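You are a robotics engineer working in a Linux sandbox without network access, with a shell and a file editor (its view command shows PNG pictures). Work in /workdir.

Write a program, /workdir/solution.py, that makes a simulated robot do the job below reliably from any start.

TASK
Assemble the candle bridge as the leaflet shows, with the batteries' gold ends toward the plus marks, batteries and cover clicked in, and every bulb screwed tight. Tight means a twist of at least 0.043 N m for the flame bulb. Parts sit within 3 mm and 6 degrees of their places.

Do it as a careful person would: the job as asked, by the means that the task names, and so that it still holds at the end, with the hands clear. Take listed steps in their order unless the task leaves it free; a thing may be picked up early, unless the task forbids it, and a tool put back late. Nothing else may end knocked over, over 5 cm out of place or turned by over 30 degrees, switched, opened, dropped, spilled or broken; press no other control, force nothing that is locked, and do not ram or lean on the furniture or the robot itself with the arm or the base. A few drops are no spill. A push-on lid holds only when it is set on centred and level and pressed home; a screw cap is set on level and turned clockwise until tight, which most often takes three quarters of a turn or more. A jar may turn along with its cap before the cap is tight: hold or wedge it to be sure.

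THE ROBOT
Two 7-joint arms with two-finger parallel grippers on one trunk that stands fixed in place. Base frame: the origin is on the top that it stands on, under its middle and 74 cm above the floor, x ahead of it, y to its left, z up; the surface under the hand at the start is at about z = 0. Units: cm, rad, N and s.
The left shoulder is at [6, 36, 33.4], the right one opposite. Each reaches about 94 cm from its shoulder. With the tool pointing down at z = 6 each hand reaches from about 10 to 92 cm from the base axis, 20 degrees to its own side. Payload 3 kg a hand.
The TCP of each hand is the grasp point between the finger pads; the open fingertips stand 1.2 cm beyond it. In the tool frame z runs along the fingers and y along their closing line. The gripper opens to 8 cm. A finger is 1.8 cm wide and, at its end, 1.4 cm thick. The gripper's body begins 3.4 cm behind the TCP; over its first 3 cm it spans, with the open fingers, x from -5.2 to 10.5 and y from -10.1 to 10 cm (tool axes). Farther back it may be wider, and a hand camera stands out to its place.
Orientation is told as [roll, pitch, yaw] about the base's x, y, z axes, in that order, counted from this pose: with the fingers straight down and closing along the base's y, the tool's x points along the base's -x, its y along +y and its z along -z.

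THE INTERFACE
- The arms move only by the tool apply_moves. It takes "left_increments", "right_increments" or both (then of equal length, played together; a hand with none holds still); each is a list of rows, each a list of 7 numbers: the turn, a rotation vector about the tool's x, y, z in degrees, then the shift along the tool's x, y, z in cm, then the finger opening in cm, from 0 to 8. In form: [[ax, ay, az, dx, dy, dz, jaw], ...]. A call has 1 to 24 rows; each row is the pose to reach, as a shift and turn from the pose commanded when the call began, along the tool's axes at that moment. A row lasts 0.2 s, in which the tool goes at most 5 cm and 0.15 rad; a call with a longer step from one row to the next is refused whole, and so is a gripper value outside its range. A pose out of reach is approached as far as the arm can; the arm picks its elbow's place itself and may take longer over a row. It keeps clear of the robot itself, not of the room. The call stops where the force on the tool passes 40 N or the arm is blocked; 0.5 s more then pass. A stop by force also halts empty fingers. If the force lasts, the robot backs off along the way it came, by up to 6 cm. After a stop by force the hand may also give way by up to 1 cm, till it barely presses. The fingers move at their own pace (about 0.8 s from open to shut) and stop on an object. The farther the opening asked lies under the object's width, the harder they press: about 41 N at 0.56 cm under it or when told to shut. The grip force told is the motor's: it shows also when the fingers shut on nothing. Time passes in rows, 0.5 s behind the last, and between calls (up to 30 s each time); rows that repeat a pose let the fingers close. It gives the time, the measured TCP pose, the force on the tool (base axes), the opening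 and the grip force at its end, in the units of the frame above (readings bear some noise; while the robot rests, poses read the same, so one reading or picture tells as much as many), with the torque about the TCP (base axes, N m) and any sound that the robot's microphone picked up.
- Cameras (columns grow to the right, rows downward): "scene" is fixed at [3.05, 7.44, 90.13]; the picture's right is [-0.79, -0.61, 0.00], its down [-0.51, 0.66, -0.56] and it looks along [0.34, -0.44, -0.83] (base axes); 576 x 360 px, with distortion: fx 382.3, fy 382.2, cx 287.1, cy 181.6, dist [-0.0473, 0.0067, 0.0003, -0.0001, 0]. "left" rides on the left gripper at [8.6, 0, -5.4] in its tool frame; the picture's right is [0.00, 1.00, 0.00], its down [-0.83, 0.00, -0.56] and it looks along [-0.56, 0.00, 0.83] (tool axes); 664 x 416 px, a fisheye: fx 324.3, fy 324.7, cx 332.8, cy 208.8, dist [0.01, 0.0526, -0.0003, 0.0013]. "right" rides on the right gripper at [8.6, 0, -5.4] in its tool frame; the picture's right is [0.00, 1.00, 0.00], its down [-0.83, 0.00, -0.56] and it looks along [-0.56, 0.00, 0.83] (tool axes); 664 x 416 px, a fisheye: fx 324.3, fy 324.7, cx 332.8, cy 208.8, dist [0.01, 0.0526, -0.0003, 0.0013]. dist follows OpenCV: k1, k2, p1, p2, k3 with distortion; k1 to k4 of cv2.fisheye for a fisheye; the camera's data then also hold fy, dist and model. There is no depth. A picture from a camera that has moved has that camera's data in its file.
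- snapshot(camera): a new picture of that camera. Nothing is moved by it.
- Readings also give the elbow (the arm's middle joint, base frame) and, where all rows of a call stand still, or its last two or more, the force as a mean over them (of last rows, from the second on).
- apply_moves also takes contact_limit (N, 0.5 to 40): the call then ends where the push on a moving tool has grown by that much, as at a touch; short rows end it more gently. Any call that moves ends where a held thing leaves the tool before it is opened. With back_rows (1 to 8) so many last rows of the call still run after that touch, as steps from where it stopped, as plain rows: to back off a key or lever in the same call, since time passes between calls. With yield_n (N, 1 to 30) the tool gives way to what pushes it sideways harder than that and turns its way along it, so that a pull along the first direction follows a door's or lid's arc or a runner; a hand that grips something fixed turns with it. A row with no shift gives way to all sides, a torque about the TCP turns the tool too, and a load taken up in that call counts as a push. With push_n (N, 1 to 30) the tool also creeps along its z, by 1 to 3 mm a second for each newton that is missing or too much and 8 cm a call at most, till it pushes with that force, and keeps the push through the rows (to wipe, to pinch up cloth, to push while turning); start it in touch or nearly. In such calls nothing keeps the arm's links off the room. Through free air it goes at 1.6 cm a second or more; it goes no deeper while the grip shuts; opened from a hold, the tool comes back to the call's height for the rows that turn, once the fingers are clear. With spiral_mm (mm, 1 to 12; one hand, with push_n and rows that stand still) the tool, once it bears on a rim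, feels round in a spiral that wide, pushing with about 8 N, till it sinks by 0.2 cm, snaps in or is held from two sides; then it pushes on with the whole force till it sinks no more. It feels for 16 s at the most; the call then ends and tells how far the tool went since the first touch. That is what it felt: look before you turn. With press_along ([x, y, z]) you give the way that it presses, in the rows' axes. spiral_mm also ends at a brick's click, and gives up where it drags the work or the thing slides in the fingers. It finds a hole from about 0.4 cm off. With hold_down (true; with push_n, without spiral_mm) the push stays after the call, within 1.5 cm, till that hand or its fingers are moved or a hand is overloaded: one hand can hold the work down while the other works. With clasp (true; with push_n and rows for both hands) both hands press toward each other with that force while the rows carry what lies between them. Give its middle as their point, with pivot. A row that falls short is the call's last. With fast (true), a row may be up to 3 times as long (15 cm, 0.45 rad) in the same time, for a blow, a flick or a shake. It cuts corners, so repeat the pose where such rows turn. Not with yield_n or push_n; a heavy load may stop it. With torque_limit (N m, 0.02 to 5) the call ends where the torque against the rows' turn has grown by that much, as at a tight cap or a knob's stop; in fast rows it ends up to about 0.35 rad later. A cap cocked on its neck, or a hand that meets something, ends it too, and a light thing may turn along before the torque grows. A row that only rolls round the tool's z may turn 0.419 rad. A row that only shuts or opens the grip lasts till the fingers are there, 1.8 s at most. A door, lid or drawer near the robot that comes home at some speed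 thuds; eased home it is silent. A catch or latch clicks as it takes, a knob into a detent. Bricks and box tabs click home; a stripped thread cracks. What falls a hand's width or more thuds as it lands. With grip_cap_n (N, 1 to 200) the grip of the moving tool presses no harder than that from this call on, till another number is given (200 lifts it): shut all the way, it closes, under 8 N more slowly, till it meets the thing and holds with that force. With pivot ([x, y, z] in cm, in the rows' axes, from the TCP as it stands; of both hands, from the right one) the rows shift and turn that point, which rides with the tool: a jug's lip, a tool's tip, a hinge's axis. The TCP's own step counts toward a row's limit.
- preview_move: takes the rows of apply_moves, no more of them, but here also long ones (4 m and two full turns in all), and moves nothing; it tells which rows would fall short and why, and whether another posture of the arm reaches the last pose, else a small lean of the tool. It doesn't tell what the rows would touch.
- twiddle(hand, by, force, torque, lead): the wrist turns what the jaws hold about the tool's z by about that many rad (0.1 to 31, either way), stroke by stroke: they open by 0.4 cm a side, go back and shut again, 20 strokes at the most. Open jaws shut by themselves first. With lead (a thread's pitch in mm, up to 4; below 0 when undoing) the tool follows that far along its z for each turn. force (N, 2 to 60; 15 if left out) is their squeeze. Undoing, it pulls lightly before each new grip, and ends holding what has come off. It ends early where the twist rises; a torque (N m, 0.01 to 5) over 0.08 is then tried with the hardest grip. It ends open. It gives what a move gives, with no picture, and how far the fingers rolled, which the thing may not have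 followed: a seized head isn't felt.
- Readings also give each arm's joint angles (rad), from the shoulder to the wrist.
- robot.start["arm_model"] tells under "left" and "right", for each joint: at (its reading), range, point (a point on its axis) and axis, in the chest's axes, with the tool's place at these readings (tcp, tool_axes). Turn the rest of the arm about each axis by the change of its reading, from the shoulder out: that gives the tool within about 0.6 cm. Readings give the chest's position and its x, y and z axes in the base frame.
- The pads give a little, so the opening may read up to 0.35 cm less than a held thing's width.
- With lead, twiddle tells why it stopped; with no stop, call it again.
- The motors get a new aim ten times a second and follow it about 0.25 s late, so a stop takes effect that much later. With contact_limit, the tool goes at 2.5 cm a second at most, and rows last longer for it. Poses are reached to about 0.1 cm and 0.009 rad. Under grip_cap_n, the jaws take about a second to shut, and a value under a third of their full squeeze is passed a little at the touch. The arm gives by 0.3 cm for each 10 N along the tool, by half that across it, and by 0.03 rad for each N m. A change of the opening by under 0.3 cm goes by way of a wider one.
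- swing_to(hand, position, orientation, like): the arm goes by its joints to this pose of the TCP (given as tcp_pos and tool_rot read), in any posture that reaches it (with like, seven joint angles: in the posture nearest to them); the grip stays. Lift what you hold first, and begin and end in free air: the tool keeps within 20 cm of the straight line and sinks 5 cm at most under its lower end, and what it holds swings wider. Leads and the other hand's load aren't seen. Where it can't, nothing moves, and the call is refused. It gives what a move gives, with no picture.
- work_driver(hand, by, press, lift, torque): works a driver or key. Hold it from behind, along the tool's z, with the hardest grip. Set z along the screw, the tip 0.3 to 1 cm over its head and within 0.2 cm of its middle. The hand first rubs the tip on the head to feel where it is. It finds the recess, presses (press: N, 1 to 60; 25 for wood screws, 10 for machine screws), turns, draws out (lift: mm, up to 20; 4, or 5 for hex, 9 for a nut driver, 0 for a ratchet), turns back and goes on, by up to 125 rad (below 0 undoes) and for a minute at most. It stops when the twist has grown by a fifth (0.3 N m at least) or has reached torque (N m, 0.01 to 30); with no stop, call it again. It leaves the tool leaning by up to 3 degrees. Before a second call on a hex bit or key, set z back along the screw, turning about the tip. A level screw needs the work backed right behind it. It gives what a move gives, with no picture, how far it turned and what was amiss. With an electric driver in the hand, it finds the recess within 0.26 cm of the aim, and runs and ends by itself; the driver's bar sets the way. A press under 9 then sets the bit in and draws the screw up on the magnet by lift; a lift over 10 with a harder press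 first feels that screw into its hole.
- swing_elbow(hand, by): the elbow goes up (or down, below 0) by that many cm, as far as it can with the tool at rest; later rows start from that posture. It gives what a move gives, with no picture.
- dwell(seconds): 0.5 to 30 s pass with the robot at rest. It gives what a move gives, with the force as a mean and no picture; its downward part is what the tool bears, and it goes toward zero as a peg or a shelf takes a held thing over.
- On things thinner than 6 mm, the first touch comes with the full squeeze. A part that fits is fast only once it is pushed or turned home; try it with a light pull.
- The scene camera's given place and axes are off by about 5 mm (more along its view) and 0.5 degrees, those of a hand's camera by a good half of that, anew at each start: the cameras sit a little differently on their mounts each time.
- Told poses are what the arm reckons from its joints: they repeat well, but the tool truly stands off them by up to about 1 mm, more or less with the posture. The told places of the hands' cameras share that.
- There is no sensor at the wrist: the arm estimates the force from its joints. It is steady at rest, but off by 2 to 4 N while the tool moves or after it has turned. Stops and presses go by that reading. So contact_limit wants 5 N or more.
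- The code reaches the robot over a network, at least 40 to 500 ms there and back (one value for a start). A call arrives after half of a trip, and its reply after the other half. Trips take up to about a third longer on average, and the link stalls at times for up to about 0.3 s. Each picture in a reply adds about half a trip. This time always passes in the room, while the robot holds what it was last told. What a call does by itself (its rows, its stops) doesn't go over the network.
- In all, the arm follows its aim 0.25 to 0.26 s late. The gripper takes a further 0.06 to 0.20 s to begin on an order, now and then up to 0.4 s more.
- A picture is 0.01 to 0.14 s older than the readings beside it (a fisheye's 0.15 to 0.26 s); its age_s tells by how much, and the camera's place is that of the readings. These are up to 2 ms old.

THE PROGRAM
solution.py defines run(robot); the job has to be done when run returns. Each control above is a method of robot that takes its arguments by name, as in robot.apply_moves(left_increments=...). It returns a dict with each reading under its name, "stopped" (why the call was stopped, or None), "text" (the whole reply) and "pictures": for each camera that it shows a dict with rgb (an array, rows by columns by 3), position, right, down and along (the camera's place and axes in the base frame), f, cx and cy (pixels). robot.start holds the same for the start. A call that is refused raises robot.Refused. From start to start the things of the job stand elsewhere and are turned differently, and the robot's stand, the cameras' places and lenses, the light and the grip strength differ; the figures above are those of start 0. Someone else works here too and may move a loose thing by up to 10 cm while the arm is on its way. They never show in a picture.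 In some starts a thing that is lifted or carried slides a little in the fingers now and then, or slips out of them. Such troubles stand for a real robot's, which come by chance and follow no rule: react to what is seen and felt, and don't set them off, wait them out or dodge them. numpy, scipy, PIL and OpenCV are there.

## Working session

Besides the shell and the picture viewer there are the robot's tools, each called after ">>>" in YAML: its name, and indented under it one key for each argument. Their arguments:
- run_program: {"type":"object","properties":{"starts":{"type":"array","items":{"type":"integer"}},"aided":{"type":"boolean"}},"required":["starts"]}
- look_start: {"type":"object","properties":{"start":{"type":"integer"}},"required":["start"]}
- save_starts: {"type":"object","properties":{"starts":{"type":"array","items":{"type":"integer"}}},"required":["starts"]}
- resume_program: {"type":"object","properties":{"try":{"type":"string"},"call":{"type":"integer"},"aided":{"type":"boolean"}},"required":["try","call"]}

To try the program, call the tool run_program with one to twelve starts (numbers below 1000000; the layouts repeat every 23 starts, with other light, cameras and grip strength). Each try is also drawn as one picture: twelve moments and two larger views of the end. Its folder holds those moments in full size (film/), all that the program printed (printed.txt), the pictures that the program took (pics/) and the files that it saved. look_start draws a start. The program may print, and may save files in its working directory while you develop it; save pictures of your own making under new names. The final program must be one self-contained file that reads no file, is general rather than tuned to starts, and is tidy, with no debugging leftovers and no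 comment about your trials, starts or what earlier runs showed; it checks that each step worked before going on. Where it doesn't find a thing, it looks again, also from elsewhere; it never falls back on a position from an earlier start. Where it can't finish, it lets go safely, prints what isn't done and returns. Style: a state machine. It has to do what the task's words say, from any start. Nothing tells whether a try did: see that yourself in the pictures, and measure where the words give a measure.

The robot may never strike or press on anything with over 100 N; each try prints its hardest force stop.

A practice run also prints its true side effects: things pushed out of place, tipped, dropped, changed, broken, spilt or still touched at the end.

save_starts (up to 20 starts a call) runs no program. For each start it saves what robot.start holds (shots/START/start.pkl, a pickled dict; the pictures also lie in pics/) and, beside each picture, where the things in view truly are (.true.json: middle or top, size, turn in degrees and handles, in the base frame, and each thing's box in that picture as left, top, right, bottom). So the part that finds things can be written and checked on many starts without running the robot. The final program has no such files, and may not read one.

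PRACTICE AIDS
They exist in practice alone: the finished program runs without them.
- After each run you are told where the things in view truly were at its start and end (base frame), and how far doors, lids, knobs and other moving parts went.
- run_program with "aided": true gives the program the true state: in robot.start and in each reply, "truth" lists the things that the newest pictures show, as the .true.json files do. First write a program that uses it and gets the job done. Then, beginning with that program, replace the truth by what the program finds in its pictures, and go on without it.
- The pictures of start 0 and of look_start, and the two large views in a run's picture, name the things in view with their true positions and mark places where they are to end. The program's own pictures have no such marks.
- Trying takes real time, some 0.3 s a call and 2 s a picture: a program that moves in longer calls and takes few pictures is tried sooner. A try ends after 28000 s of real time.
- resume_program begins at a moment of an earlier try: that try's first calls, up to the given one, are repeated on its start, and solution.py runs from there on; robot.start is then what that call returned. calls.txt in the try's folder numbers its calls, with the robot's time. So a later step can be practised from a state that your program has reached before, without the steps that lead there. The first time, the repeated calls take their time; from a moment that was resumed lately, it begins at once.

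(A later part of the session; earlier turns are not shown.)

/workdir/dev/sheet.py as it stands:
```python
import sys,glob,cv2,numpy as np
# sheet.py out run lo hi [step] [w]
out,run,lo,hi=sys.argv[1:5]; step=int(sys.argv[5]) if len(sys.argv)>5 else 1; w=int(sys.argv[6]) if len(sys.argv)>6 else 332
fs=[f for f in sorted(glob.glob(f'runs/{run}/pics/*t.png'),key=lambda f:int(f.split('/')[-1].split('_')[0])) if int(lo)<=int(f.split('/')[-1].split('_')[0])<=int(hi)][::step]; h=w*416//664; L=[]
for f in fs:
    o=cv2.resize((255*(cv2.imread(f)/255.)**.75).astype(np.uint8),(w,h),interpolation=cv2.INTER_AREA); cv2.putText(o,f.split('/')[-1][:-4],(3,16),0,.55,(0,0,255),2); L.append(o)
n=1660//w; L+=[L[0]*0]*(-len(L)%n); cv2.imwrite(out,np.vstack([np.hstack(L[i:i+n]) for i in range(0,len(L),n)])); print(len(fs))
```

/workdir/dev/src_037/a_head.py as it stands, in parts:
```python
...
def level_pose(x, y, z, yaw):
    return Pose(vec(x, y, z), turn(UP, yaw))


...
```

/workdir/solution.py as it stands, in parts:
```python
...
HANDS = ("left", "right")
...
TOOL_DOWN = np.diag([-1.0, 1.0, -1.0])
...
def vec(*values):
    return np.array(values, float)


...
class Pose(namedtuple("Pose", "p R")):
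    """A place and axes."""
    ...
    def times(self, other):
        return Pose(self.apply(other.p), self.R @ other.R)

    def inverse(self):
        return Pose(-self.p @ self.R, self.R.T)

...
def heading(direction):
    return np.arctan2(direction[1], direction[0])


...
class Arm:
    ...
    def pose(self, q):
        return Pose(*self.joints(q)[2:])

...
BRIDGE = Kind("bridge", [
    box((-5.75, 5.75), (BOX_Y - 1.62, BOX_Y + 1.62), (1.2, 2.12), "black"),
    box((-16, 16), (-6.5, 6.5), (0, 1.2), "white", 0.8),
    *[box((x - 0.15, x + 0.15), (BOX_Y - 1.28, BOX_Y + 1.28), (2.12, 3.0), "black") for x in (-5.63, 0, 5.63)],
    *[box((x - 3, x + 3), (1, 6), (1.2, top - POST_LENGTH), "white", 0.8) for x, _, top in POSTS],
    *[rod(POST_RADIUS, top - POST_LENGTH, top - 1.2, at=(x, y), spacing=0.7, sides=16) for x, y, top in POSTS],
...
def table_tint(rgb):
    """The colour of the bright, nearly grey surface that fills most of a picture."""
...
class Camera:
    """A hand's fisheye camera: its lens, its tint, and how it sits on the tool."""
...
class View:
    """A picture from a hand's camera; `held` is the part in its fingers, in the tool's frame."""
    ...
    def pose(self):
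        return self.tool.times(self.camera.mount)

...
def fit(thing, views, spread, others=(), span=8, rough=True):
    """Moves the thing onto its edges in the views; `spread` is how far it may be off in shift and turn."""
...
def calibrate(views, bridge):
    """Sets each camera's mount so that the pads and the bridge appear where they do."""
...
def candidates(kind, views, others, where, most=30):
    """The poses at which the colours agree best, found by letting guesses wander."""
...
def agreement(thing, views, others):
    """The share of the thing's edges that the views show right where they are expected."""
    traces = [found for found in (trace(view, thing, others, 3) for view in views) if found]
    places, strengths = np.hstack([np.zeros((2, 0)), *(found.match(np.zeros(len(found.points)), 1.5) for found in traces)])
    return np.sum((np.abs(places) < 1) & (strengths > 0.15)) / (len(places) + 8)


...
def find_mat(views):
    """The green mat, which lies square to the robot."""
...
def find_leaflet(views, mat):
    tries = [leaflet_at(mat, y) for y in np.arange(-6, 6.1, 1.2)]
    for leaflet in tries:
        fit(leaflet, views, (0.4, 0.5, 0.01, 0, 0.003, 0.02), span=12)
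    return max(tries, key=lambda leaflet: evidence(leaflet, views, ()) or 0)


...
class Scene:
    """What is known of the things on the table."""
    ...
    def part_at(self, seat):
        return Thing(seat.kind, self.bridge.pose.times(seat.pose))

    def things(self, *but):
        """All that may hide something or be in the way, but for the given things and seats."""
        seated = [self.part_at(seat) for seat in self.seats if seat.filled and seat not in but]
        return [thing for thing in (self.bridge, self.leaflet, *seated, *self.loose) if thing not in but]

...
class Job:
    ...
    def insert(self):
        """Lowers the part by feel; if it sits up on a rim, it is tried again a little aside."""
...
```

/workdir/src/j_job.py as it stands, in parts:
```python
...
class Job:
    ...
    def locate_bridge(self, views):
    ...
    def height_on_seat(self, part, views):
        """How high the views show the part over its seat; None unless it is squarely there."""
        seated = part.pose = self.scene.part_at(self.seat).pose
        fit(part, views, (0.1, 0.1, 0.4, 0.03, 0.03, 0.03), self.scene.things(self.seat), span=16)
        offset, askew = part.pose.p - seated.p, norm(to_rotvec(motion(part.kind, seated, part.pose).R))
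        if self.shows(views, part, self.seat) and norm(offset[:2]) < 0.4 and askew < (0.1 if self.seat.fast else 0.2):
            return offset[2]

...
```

View /workdir/v/a.png

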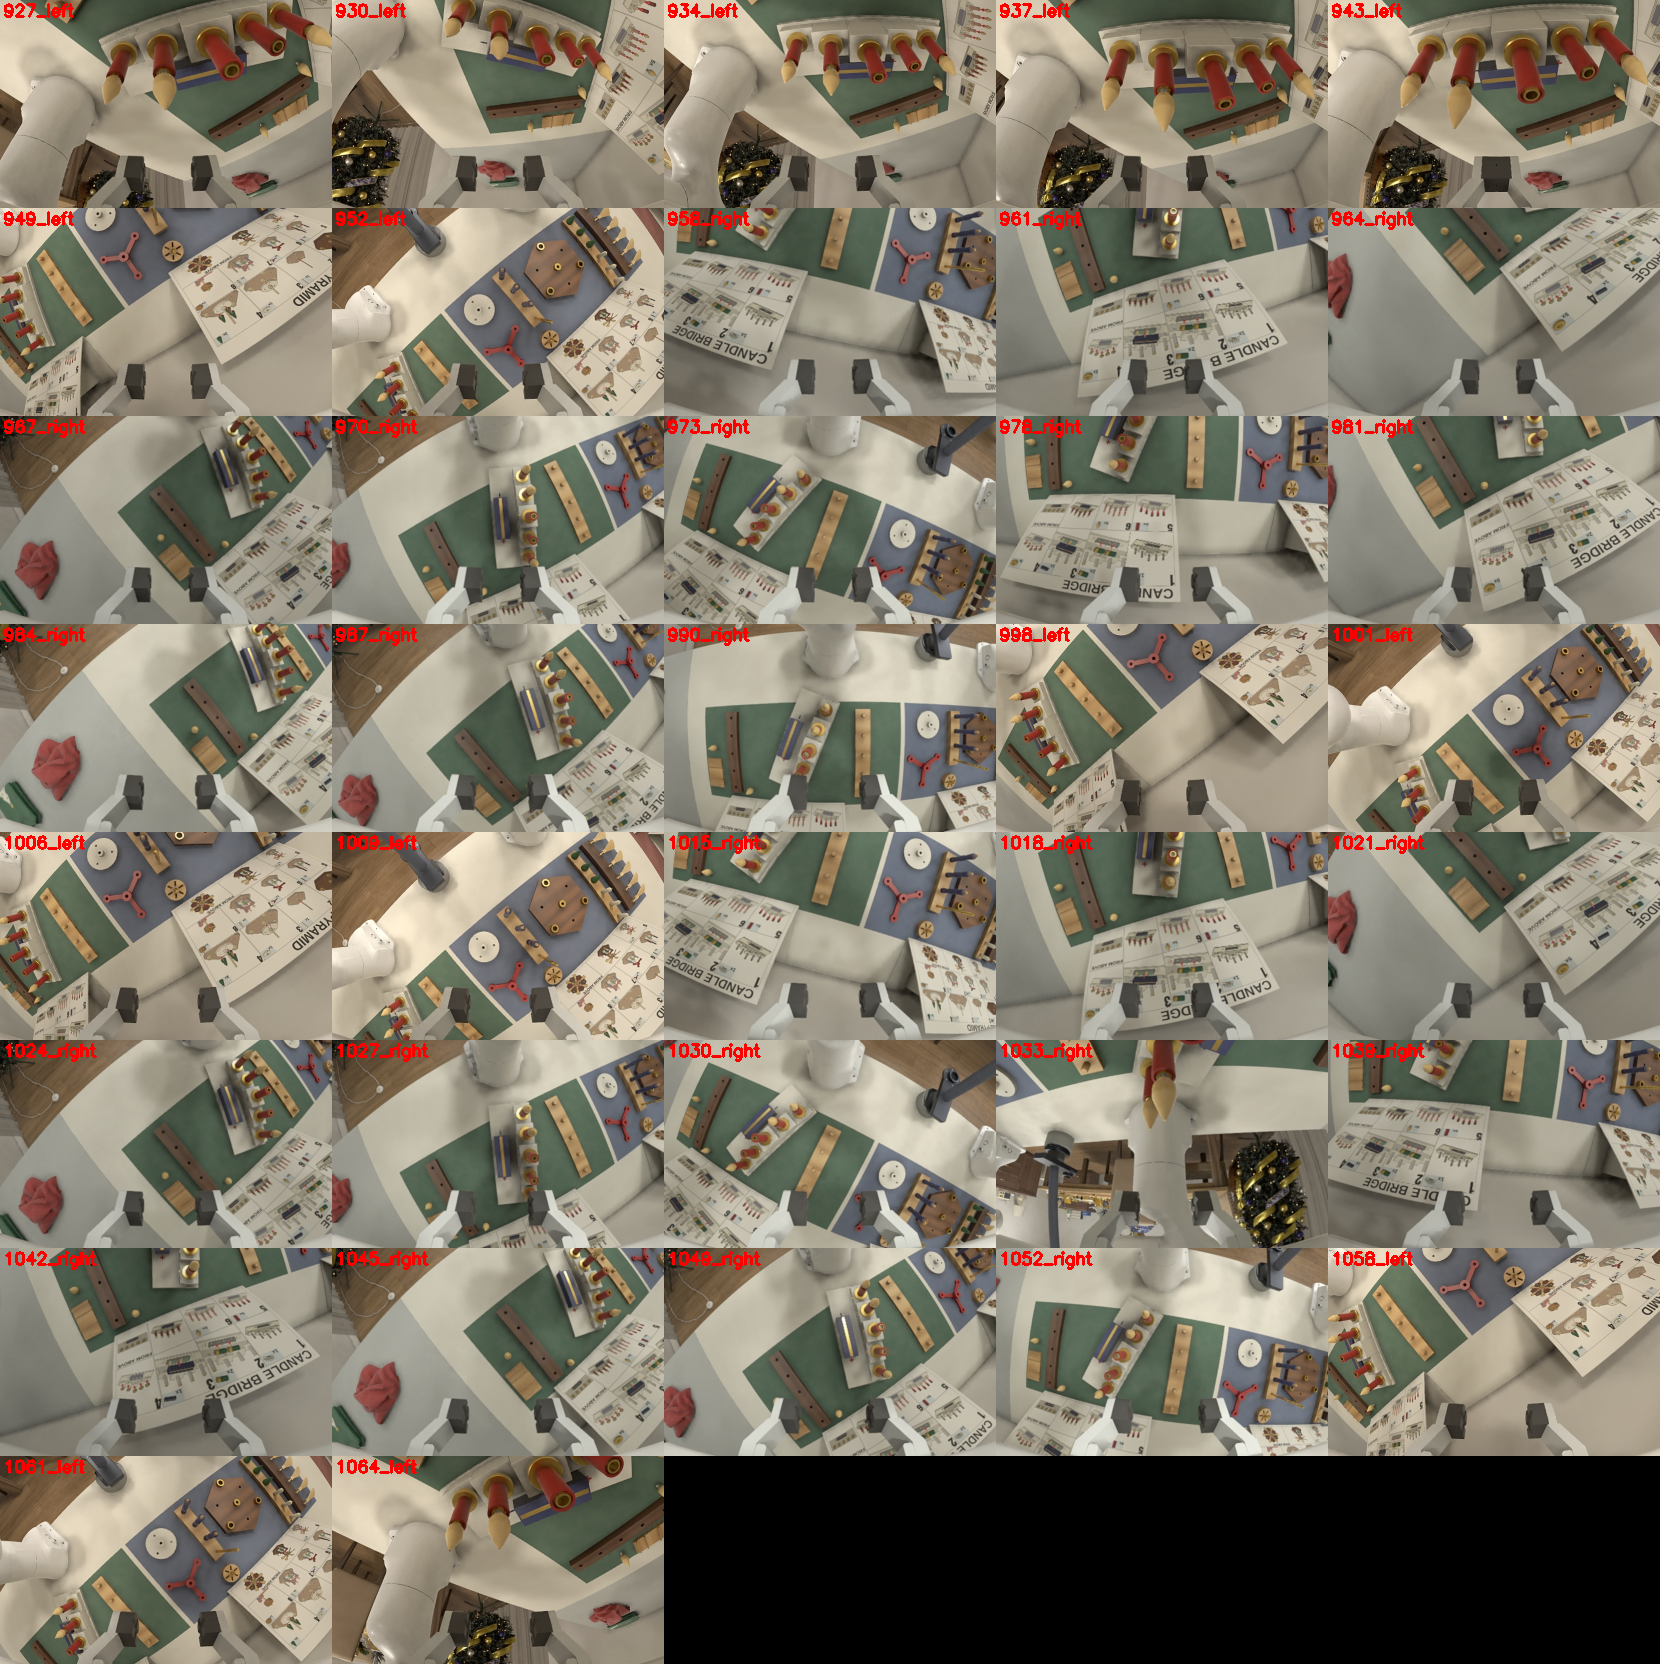

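```bash
cd /workdir; ls dev | tr '\n' ' '; ls shots | tr '\n' ' '; grep -l "json" dev/*.py | head -20; ls runs/039_start207/pics | grep -v json | sort -n | head -14 | tr '\n' ' '; cat dev/ver.py | head -40
```

```text
ba.pkl ba.py ba2.py ba3.py ba4.py cal0.pkl cal1.pkl cal10.pkl cal11.pkl cal12.pkl cal13.pkl cal14.pkl cal15.pkl cal16.pkl cal17.pkl cal18.pkl cal19.pkl cal2.pkl cal20.pkl cal21.pkl cal22.pkl cal3.pkl cal4.pkl cal5.pkl cal6.pkl cal7.pkl cal8.pkl cal9.pkl cam.py clean_039.py col.py dbg.py e1.py e10.py e11.py e12.py e13.py e14.py e2.py e3.py e4.py e5.py e6.py e7.py e8.py e9.py ed.py ev.sh lg.sh lib.py mk.sh mont.py mounts.pkl ortho.py pad.py pad2.py pad3.py rect.py sheet.py showlog.py sl.py src_032 src_037 st.py t1.py t10.py t11.py t12.py t13.py t14.py t15.py t16.py t17.py t18.py t19.py t2.py t20.py t21.py t22.py t23.py t24.py t25.py t26.py t27.py t28.py t29.py t3.py t30.py t31.py t32.py t33.py t34.py t35.py t36.py t37.py t38.py t39.py t4.py t40.py t41.py t42.py t43.py t44.py t45.py t46.py t47.py t48.py t49.py t5.py t50.py t51.py t52.py t53.py t54.py t55.py t56.py t57.py t58.py t59.py t6.py t60.py t61.py t62.py t63.py t64.py t65.py t66.py t67.py t68.py t69.py t7.py t70.py t71.py t72.py t73.py t74.py t75.py t76.py t77.py t78.py t79.py t8.py t80.py t81.py t82.py t83.py t9.py tr.py ver.py world0.pkl world1.pkl world10.pkl world11.pkl world12.pkl world13.pkl world14.pkl world15.pkl world16.pkl world17.pkl world18.pkl world19.pkl world2.pkl world20.pkl world21.pkl world22.pkl world3.pkl world4.pkl world5.pkl world6.pkl world7.pkl world8.pkl world9.pkl x1.py x20.py x30.py x31.py x32.py xl.py xlib.py 0 1 10 11 12 13 14 15 16 17 18 19 2 20 21 22 3 4 5 6 7 8 9 dev/cam.py
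dev/lib.py
dev/t3.py
dev/tr.py
dev/ver.py
000_left.png 000_right.png 000_scene.png 005_left.png 009_left.png 018_right.png 025_right.png 030_right.png 033_right.png 037_right.png 041_right.png 046_right.png 056_right.png 061_right.png # ver.py RUN 'start:x,y,yaw' ... : crops of the batteries and of the cover, twiddle counts
import sys,glob,json,cv2,numpy as np
run=sys.argv[1]; A=[];B=[]
def proj(c,P):
    R=np.array([c['right'],c['down'],c['along']]); q=(np.atleast_2d(P)-c['position'])@R.T; r=np.hypot(q[:,0],q[:,1]); t=np.arctan2(r,q[:,2]); k=c['dist']
    t=t*(1+k[0]*t**2+k[1]*t**4+k[2]*t**6+k[3]*t**8); return np.c_[c['cx']+c['f']*t*q[:,0]/r,c['cy']+c['fy']*t*q[:,1]/r]
for a in sys.argv[2:]:
    s,v=a.split(':'); x,y,yaw=map(float,v.split(',')); yaw=np.radians(yaw); R=np.array([[np.cos(yaw),-np.sin(yaw),0],[np.sin(yaw),np.cos(yaw),0],[0,0,1]]); W=lambda p:np.array(p,float)@R.T+(x,y,0)
    d=f'runs/{run}_start{s}'; fs=sorted(glob.glob(d+'/pics/*t.json'),key=lambda f:int(f.split('/')[-1].split('_')[0])); bat=[];cov=[]
    for n,f in enumerate(fs):
        c=json.load(open(f)); m=W([0,-3.6,3.5]); dist=np.linalg.norm(m-c['position'])
        if dist>32 or (m-c['position'])@c['along']<5: continue
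        px=proj(c,W([[i,-3.6,3.5] for i in (-9,-2.8,2.8,9)]))
        if (px<8).any() or (px>(655,408)).any(): continue
        im=cv2.imread(f[:-4]+'png'); P=np.round(proj(c,W([[i+e,-3.6+j,3.5] for i in (-2.8,2.8) for e in np.linspace(-2,2,9) for j in (-.8,-.4,0,.4,.8)]))).astype(int); col=im[P[:,1].clip(0,415),P[:,0].clip(0,663)].astype(float); b,g,r=col.T
        gr=((g>1.25*r)&(g>1.1*b)&(g>40)).reshape(2,-1).mean(1).min(); bl=((b>1.15*r)&(b>1.15*g)).mean()
        if n<70 and gr>.3: bat.append((gr>.45,n,im,px))
        if bl>.4: cov.append((n+ (0 if dist<30 else -20),0,im,px))
    for L,out in ((bat,A),(cov,B)):
        if not L: out.append(np.zeros((300,400,3),np.uint8)); continue
        _,_,im,px=max(L,key=lambda e:e[:2]); c=(px[0]+px[3])/2; u=px[3]-px[0]; sc=300/np.linalg.norm(u); M=cv2.getRotationMatrix2D(tuple(c),np.degrees(np.arctan2(u[1],u[0])),sc); M[:,2]+=(200-c[0],150-c[1])
        o=cv2.warpAffine((255*(im/255.)**.75).astype(np.uint8),M,(400,300),flags=cv2.INTER_CUBIC); cv2.putText(o,s,(4,22),0,.8,(0,0,255),2); out.append(o)
    T=[l.split() for l in open(d+'/calls.txt')]; seq=[];k=0;last=0
    for i,t in enumerate(T):
        if t[3]=='twiddle':
            if i-last>4: seq.append([])
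            seq[-1].append(float(t[1])-float(T[i-1][1])); last=i
    print(s,[(len(q),round(np.median(q)),[round(e) for e in q[-2:]]) for q in seq])
for L,n in ((A,'a'),(B,'b')):
    L+= [np.zeros((300,400,3),np.uint8)]*(-len(L)%4); cv2.imwrite(f'v/{n}.png',np.vstack([np.hstack(L[i:i+4]) for i in range(0,len(L),4)]))
```

```bash
cd /workdir; export OMP_NUM_THREADS=1 OPENBLAS_NUM_THREADS=1
cat > dev/rp.py <<'E'
import sys,glob,json,cv2,numpy as np
sys.path.insert(0,'/workdir')
import solution as S
from solution import *
A=np.arctan2(.56,.83)
def load(run):
    d=f'runs/{run}/pics'
    fs=sorted(glob.glob(d+'/*t.json'),key=lambda f:int(f.split('/')[-1].split('_')[0]))
    import pickle
    st=pickle.load(open('shots/0/start.pkl','rb'))
    cams={}
    for n in HANDS:
        tool=Pose(vec(*st[n+'_tcp_pos']),Rotation.from_euler('xyz',st[n+'_tool_rot']).as_matrix()@TOOL_DOWN)
        c=Camera(st['pictures'][n],tool); j=json.load(open(d+f'/000_{n}.json'))
        c2=Camera(j,tool); c2.told=c2.mount=c.told; cams[n]=c2
    def view(k,opening=8.0):
        f=[f for f in fs if int(f.split('/')[-1].split('_')[0])==k][0]; n=f.split('_')[-1][:-5]; j=json.load(open(f))
        u,_,vt=np.linalg.svd(np.array([j['right'],j['down'],j['along']]).T)
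        tool=Pose(vec(*j['position']),u@vt).times(cams[n].told.inverse())
        return View(cv2.imread(f[:-4]+'png')[...,::-1].copy(),cams[n],tool,opening)
    ks=[int(f.split('/')[-1].split('_')[0]) for f in fs][2:]
    views=[view(k) for k in ks[:8]]
    for v in views: v.camera.tints.append(table_tint(v.rgb))
    b=candidates(BRIDGE,views,[],lambda p:np.abs(p[:,0]-32)<40)[0]; calibrate(views,b); mat=find_mat(views)
    sc=Scene(b,mat,find_leaflet(views,mat))
    return sc,view,ks,views
def show(p): return np.round(p.p,2).tolist(),round(float(np.degrees(heading(p.R[:,0]))),2)
E
cat > dev/t84.py <<'E'
from rp import *
sc,view,ks,views=load('039_start207'); b=sc.bridge
print(show(b.pose),'first survey',agreement(b,views,[sc.leaflet]))
for s in sc.seats[:16]: s.filled=True
p0=b.pose
def tr(ks,op,**kw):
    vs=[view(k,op) for k in ks]; b.pose=p0
    for _ in range(2):
        fit(b,vs,(0.3,0.3,0.08,0,0,0.015),sc.things(b),span=10)
    print(ks,show(b.pose),'agree %.2f'%agreement(b,vs,sc.things(b)),'seat',np.round(sc.part_at(sc.seats[15]).pose.p,2),[round(agreement(b,[v],sc.things(b)),2) for v in vs])
    return vs
tr([927],3.2); p0=b.pose
for k,op in (([903],1.5),([906],1.5),([912],3.2),([927],3.2),([927,930],3.2),([949,952,958,961,964,967,970,973],3.2),([978,981,984,987,990,998,1001],3.2),([1006,1009,1015,1018,1021,1024,1027,1030],3.2),([1033],6),([1064],3.2)):
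    vs=tr(k,op)
    if len(k)<3:
        part=sc.part_at(sc.seats[15]); seated=part.pose
        fit(part,vs,(0.1,0.1,0.4,0.03,0.03,0.03),sc.things(sc.seats[15]),span=16); print('   bulb',np.round(part.pose.p,2),np.round(part.pose.p-seated.p,2), 'tool', np.round(vs[0].tool.p,2))
E
cd dev; cd ..; PYTHONPATH=dev python3 dev/t84.py
```

```text
Traceback (most recent call last):
  File "/workdir/dev/t84.py", line 1, in <module>
    from rp import *
  File "/workdir/dev/rp.py", line 1, in <module>
    import sys,glob,json,cv2,numpy as np
ModuleNotFoundError: No module named 'cv2'
```

```bash
cd /workdir; export OMP_NUM_THREADS=1 OPENBLAS_NUM_THREADS=1; python3 dev/t84.py
```

```text
([32.53, -46.09, -0.01], -24.67) first survey 0.7801212121212121
[927] ([33.2, -45.64, -0.11], -25.34) agree 0.32 seat [ 29.28 -39.91  14.09] [np.float64(0.32)]
[903] ([33.25, -45.65, -0.11], -25.68) agree 0.37 seat [ 29.36 -39.9   14.09] [np.float64(0.37)]
   bulb [ 29.45 -39.89  14.57] [0.09 0.01 0.49] tool [ 32.25 -41.24  21.48]
[906] ([33.42, -45.72, -0.1], -25.7) agree 0.43 seat [ 29.53 -39.96  14.1 ] [np.float64(0.43)]
   bulb [ 29.54 -40.01  14.04] [ 0.01 -0.05 -0.06] tool [ 32.18 -41.23  16.42]
[912] ([33.11, -45.58, -0.1], -25.63) agree 0.39 seat [ 29.22 -39.83  14.1 ] [np.float64(0.39)]
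   bulb [ 29.16 -39.8   14.09] [-0.06  0.03 -0.01] tool [ 32.2  -41.24  22.11]
[927] ([33.24, -45.68, -0.19], -25.45) agree 0.35 seat [ 29.33 -39.94  14.01] [np.float64(0.35)]
   bulb [ 29.3  -39.84  13.81] [-0.03  0.1  -0.21] tool [ 31.59 -41.98  22.22]
[927, 930] ([33.57, -45.86, -0.27], -25.54) agree 0.40 seat [ 29.67 -40.12  13.93] [np.float64(0.38), np.float64(0.4)]
   bulb [ 29.66 -40.16  14.28] [-0.01 -0.04  0.34] tool [ 31.59 -41.98  22.22]
[949, 952, 958, 961, 964, 967, 970, 973] ([33.57, -45.19, 0.02], -22.32) agree 0.76 seat [ 29.35 -39.67  14.22] [np.float64(0.87), np.float64(0.71), np.float64(0.57), np.float64(0.8), np.float64(0.23), np.float64(0.71), np.float64(0.8), np.float64(0.68)]
[978, 981, 984, 987, 990, 998, 1001] ([33.56, -45.2, -0.06], -22.35) agree 0.76 seat [ 29.34 -39.69  14.14] [np.float64(0.69), np.float64(0.84), np.float64(0.75), np.float64(0.77), np.float64(0.63), np.float64(0.76), np.float64(0.74)]
[1006, 1009, 1015, 1018, 1021, 1024, 1027, 1030] ([33.57, -45.22, 0.01], -22.32) agree 0.76 seat [ 29.35 -39.7   14.21] [np.float64(0.83), np.float64(0.64), np.float64(0.62), np.float64(0.77), np.float64(0.53), np.float64(0.72), np.float64(0.78), np.float64(0.78)]
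[1033] ([33.45, -45.13, -0.16], -22.89) agree 0.68 seat [ 29.28 -39.57  14.04] [np.float64(0.68)]
   bulb [ 29.34 -39.55  14.71] [0.06 0.02 0.67] tool [ 28.97 -39.59  23.82]
[1064] ([33.8, -45.24, -0.14], -22.17) agree 0.61 seat [ 29.56 -39.74  14.06] [np.float64(0.61)]
   bulb [ 29.61 -39.71  14.73] [0.04 0.03 0.67] tool [ 28.92 -40.25  23.61]
```

```bash
cd /workdir; export OMP_NUM_THREADS=1 OPENBLAS_NUM_THREADS=1
cat > dev/t85.py <<'E'
from rp import *
sc,view,ks,views=load('039_start207'); b=sc.bridge
for s in sc.seats[:15]: s.filled=True
true=level_pose(33.57,-45.2,0,np.radians(-22.32))
class J(Job):
    def __init__(s): s.scene=sc; s.seat=sc.seats[15]
j=J()
def tr(ks,op,held=False):
    vs=[view(k,op) for k in ks]
    try: j.locate_bridge(vs); r='ok'
    except Trouble: r='FAIL'
    print(ks,r,show(b.pose),'agree %.2f'%agreement(b,vs,sc.things(b)),'seat',np.round(sc.part_at(sc.seats[15]).pose.p,2))
    if len(ks)<3 and sc.seats[15].filled:
        part=sc.part_at(j.seat); h=j.height_on_seat(part,vs); print('     bulb',np.round(part.pose.p,2),h,'tool',np.round(vs[0].tool.p,2),'z',np.round(vs[0].tool.R[:,2],2))
b.pose=true
print([k for k in ks if 780<k<930])
tr([903],1.5); tr([903,906],1.5); sc.seats[15].filled=True
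tr([912],3.2); tr([927],3.2); tr([927,930],3.2)
sc.seats[15].filled=False
tr([949,952,958,961,964,967,970,973],3.2); tr([978,981,984,987,990,998,1001],3.2); tr([1006,1009,1015,1018,1021,1024,1027,1030],3.2)
sc.seats[15].filled=True
tr([1033],3.2); tr([1064],3.2)
E
python3 dev/t85.py; python3 dev/sheet.py v/a.png 039_start207 700 930 1 415
```

```text
[782, 826, 831, 834, 840, 843, 846, 886, 890, 893, 899, 903, 906, 912, 927]
[903] FAIL ([33.57, -45.2, 0.0], -22.32) agree 0.19 seat [ 29.35 -39.68  14.2 ]
[903, 906] FAIL ([33.57, -45.2, 0.0], -22.32) agree 0.17 seat [ 29.35 -39.68  14.2 ]
[912] FAIL ([33.57, -45.2, 0.0], -22.32) agree 0.19 seat [ 29.35 -39.68  14.2 ]
     bulb [ 29.29 -39.46  14.14] None tool [ 32.2  -41.24  22.11] z [-0.25  0.07 -0.97]
[927] FAIL ([33.57, -45.2, 0.0], -22.32) agree 0.28 seat [ 29.35 -39.68  14.2 ]
     bulb [ 29.37 -39.72  14.19] None tool [ 31.59 -41.98  22.22] z [-0.08 -0.14 -0.99]
[927, 930] FAIL ([33.57, -45.2, 0.0], -22.32) agree 0.25 seat [ 29.35 -39.68  14.2 ]
     bulb [ 29.35 -39.71  14.63] None tool [ 31.59 -41.98  22.22] z [-0.08 -0.14 -0.99]
[949, 952, 958, 961, 964, 967, 970, 973] ok ([33.57, -45.19, 0.02], -22.32) agree 0.75 seat [ 29.35 -39.67  14.22]
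[978, 981, 984, 987, 990, 998, 1001] ok ([33.56, -45.2, -0.05], -22.35) agree 0.74 seat [ 29.34 -39.68  14.15]
[1006, 1009, 1015, 1018, 1021, 1024, 1027, 1030] ok ([33.57, -45.22, -0.0], -22.32) agree 0.74 seat [ 29.35 -39.7   14.2 ]
[1033] FAIL ([33.57, -45.22, -0.0], -22.32) agree 0.18 seat [ 29.35 -39.7   14.2 ]
     bulb [ 29.4  -39.56  14.78] 0.5800185630974859 tool [ 28.97 -39.59  23.82] z [-0.49  0.06 -0.87]
[1064] ok ([33.8, -45.24, -0.12], -22.15) agree 0.62 seat [ 29.56 -39.73  14.08]
     bulb [ 29.61 -39.71  14.73] 0.6511558184617279 tool [ 28.92 -40.25  23.61] z [-0.21 -0.16 -0.97]
33
```

View /workdir/v/a.png

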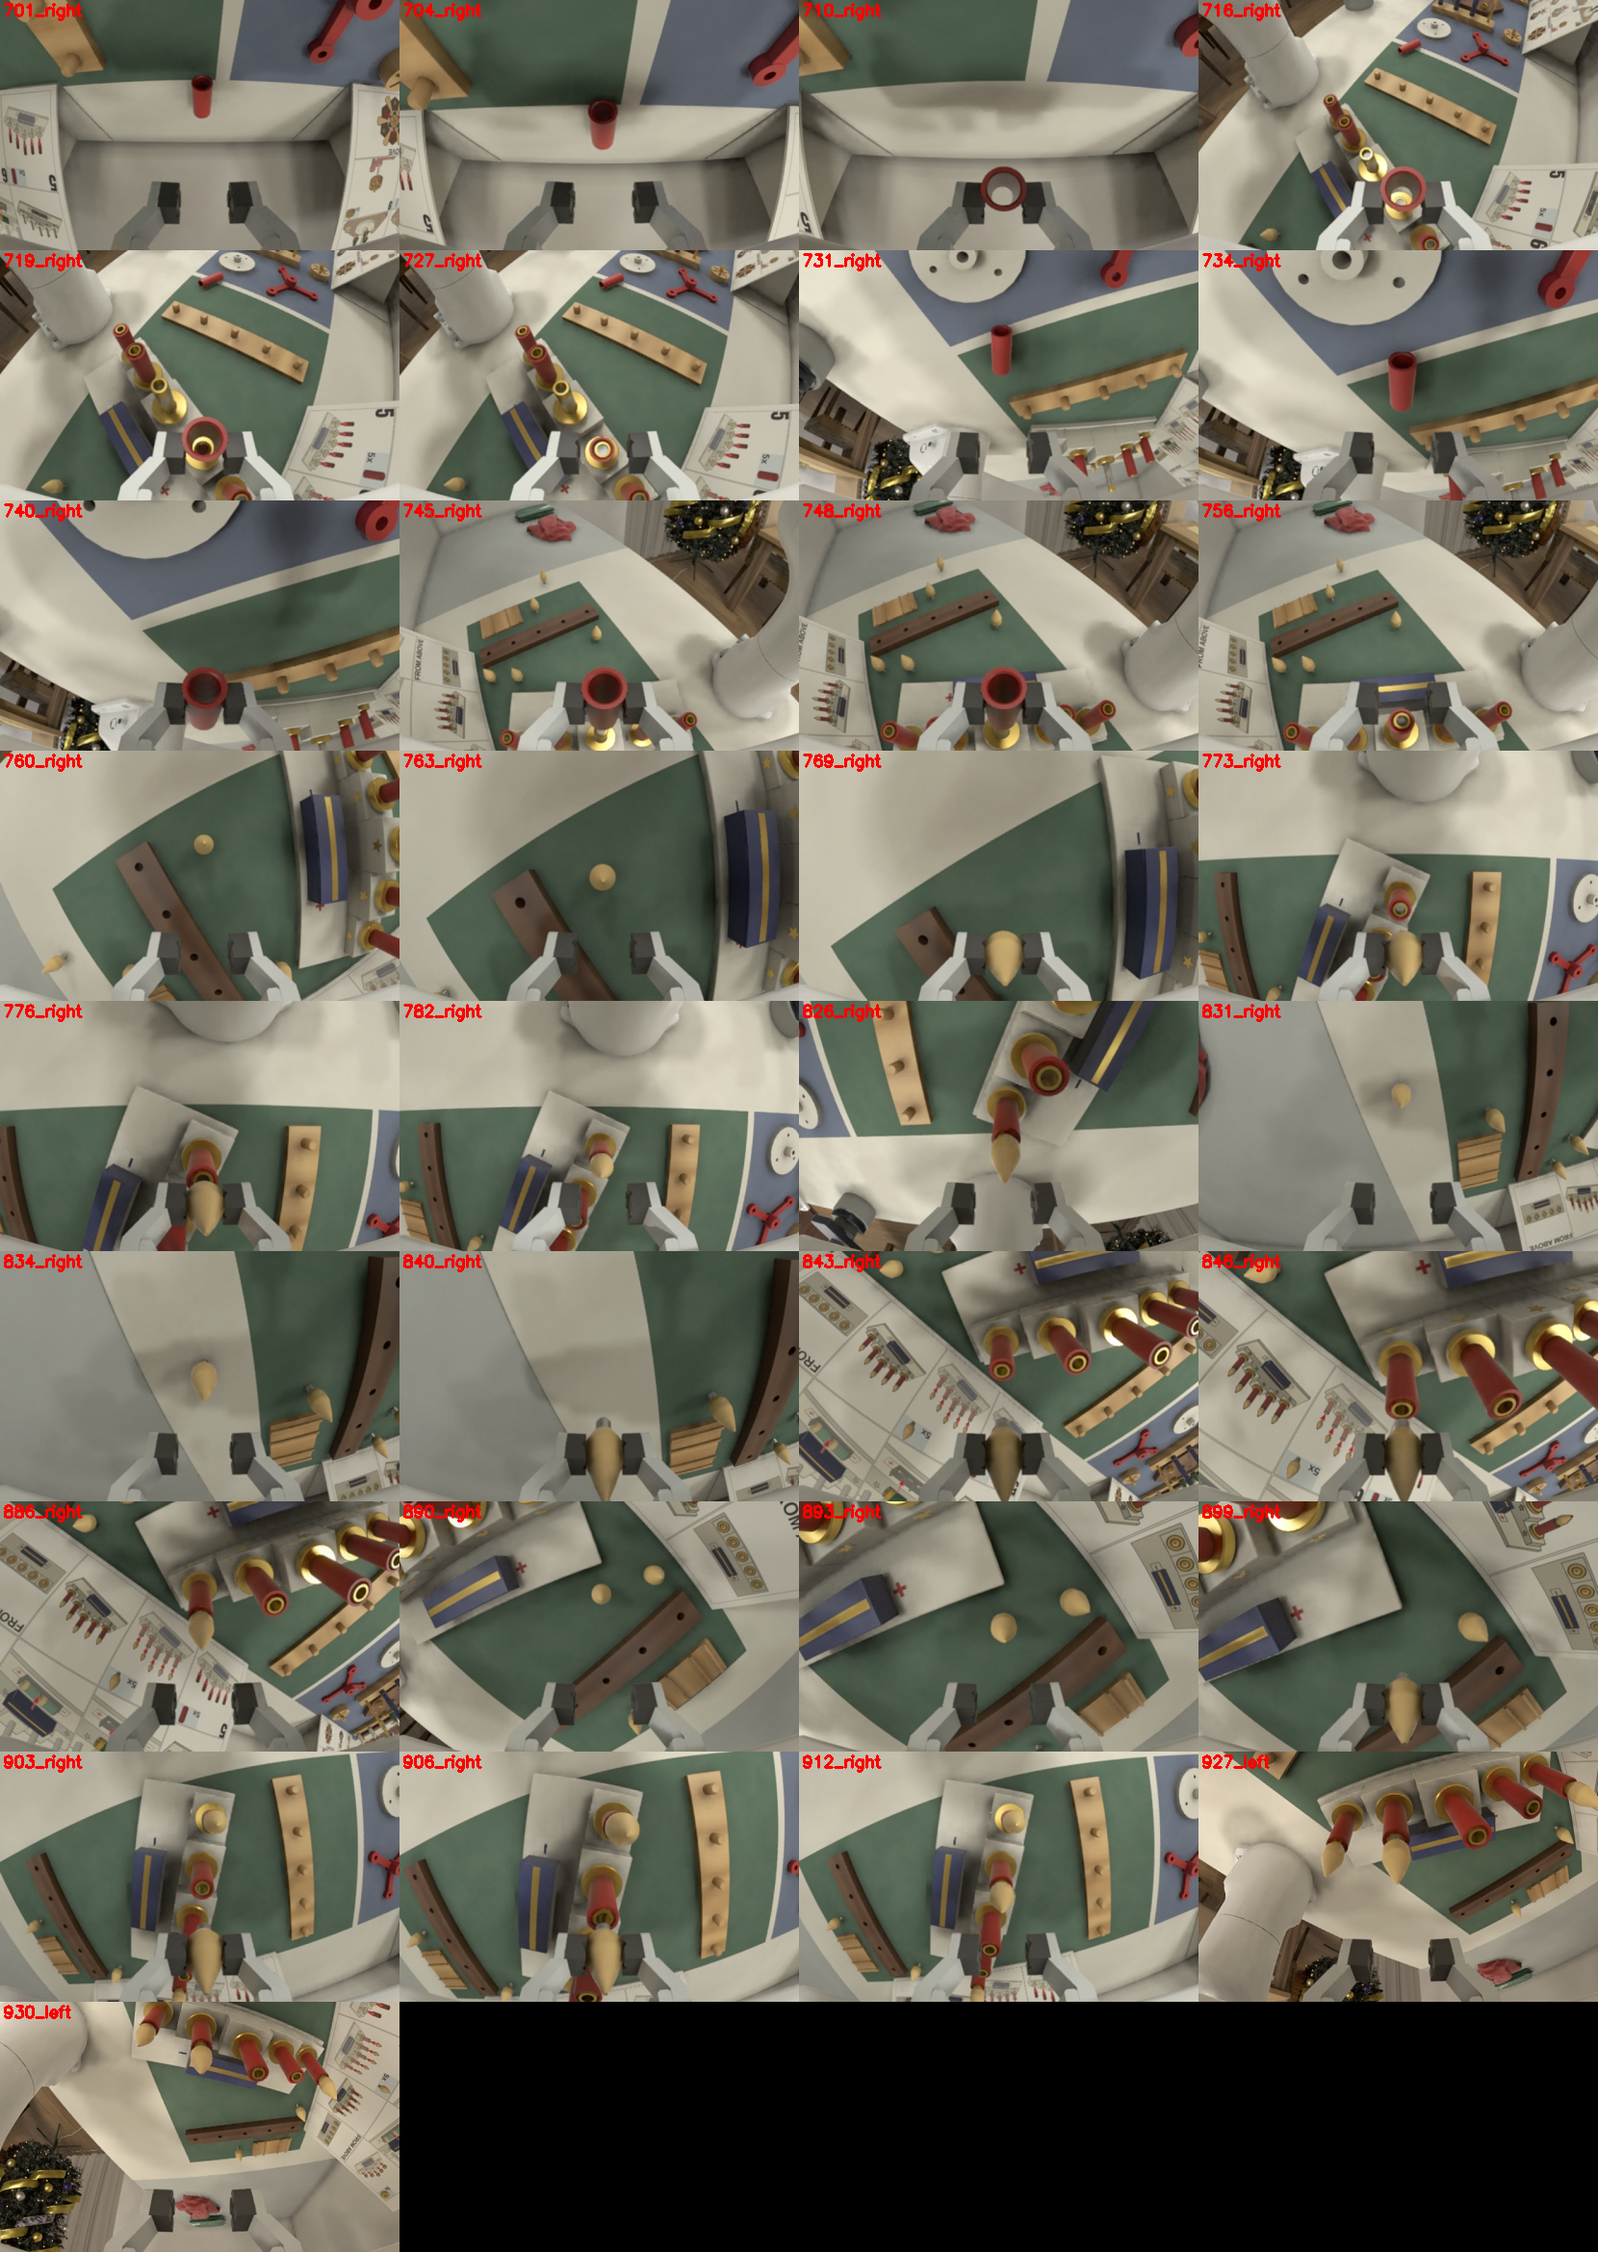

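>>> save_starts:
  starts: [207,214]

```text
shots/207: start.pkl, pics/000_scene.true.json, pics/000_right.true.json, pics/000_left.true.json
shots/214: start.pkl, pics/000_scene.true.json, pics/000_right.true.json, pics/000_left.true.json
```

```bash
cd /workdir; export OMP_NUM_THREADS=1 OPENBLAS_NUM_THREADS=1
sed -i "s#open('shots/0/start.pkl','rb')#open('shots/%s/start.pkl'%run.split('start')[1],'rb')#" dev/rp.py
cat > dev/t85.py <<'E'
from rp import *
sc,view,ks,views=load('039_start207'); b=sc.bridge
print(show(b.pose),agreement(b,views,[sc.leaflet]))
for s in sc.seats[:15]: s.filled=True
class J(Job):
    def __init__(s): s.scene=sc; s.seat=sc.seats[15]
j=J()
def tr(ks,op,held=False):
    vs=[view(k,op) for k in ks]
    try: j.locate_bridge(vs); r='ok'
    except Trouble: r='FAIL'
    print(ks,r,show(b.pose),'agree %.2f'%agreement(b,vs,sc.things(b)),'seat',np.round(sc.part_at(sc.seats[15]).pose.p,2))
    if len(ks)<3 and sc.seats[15].filled:
        part=sc.part_at(j.seat); h=j.height_on_seat(part,vs); print('     bulb',np.round(part.pose.p,2),h,'tool',np.round(vs[0].tool.p,2),'z',np.round(vs[0].tool.R[:,2],2))
b.pose=level_pose(33.25,-45.65,0,np.radians(-25.6))
tr([886],3.2);tr([903],1.5); tr([903,906],1.5); sc.seats[15].filled=True
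tr([912],3.2); tr([927],3.2); tr([927,930],3.2)
sc.seats[15].filled=False
tr([934],4);tr([937],4);tr([943],0)
tr([949,952,958,961,964,967,970,973],3.2); tr([978,981,984,987,990,998,1001],3.2); tr([1006,1009,1015,1018,1021,1024,1027,1030],3.2)
sc.seats[15].filled=True
tr([1033],3.2); tr([1039,1042,1045,1049,1052,1058,1061],3.2); tr([1064],3.2)
E
python3 dev/t85.py
```

```text
([32.49, -46.16, 0.01], -24.63) 0.749757986447241
[886] FAIL ([33.25, -45.65, 0.0], -25.6) agree 0.21 seat [ 29.35 -39.9   14.2 ]
[903] FAIL ([33.25, -45.65, 0.0], -25.6) agree 0.32 seat [ 29.35 -39.9   14.2 ]
[903, 906] FAIL ([33.25, -45.65, 0.0], -25.6) agree 0.32 seat [ 29.35 -39.9   14.2 ]
[912] FAIL ([33.25, -45.65, 0.0], -25.6) agree 0.26 seat [ 29.35 -39.9   14.2 ]
     bulb [ 29.44 -39.95  14.59] None tool [ 32.14 -41.28  22.09] z [-0.25  0.07 -0.97]
[927] FAIL ([33.25, -45.65, 0.0], -25.6) agree 0.29 seat [ 29.35 -39.9   14.2 ]
     bulb [ 29.34 -39.83  13.96] None tool [ 31.58 -42.02  22.24] z [-0.08 -0.13 -0.99]
[927, 930] FAIL ([33.25, -45.65, 0.0], -25.6) agree 0.31 seat [ 29.35 -39.9   14.2 ]
     bulb [ 29.31 -39.91  14.44] None tool [ 31.58 -42.02  22.24] z [-0.08 -0.13 -0.99]
[934] FAIL ([33.25, -45.65, 0.0], -25.6) agree 0.28 seat [ 29.35 -39.9   14.2 ]
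[937] FAIL ([33.25, -45.65, 0.0], -25.6) agree 0.28 seat [ 29.35 -39.9   14.2 ]
[943] ok ([33.75, -45.22, -0.07], -22.51) agree 0.65 seat [ 29.54 -39.69  14.13]
[949, 952, 958, 961, 964, 967, 970, 973] ok ([33.54, -45.26, 0.04], -22.29) agree 0.74 seat [ 29.31 -39.74  14.24]
[978, 981, 984, 987, 990, 998, 1001] ok ([33.51, -45.27, -0.03], -22.35) agree 0.74 seat [ 29.29 -39.75  14.17]
[1006, 1009, 1015, 1018, 1021, 1024, 1027, 1030] ok ([33.52, -45.28, 0.02], -22.31) agree 0.73 seat [ 29.3  -39.77  14.22]
[1033] ok ([33.64, -45.02, -0.06], -22.43) agree 0.70 seat [ 29.43 -39.5   14.14]
     bulb [ 29.45 -39.5   14.74] 0.6039799105169781 tool [ 28.99 -39.54  23.77] z [-0.49  0.06 -0.87]
[1039, 1042, 1045, 1049, 1052, 1058, 1061] ok ([33.51, -45.26, -0.01], -22.37) agree 0.78 seat [ 29.3  -39.74  14.19]
[1064] ok ([33.79, -45.21, -0.12], -22.16) agree 0.66 seat [ 29.55 -39.71  14.08]
     bulb [ 29.6  -39.72  14.77] 0.6929395090749004 tool [ 28.9  -40.28  23.64] z [-0.21 -0.16 -0.97]
```

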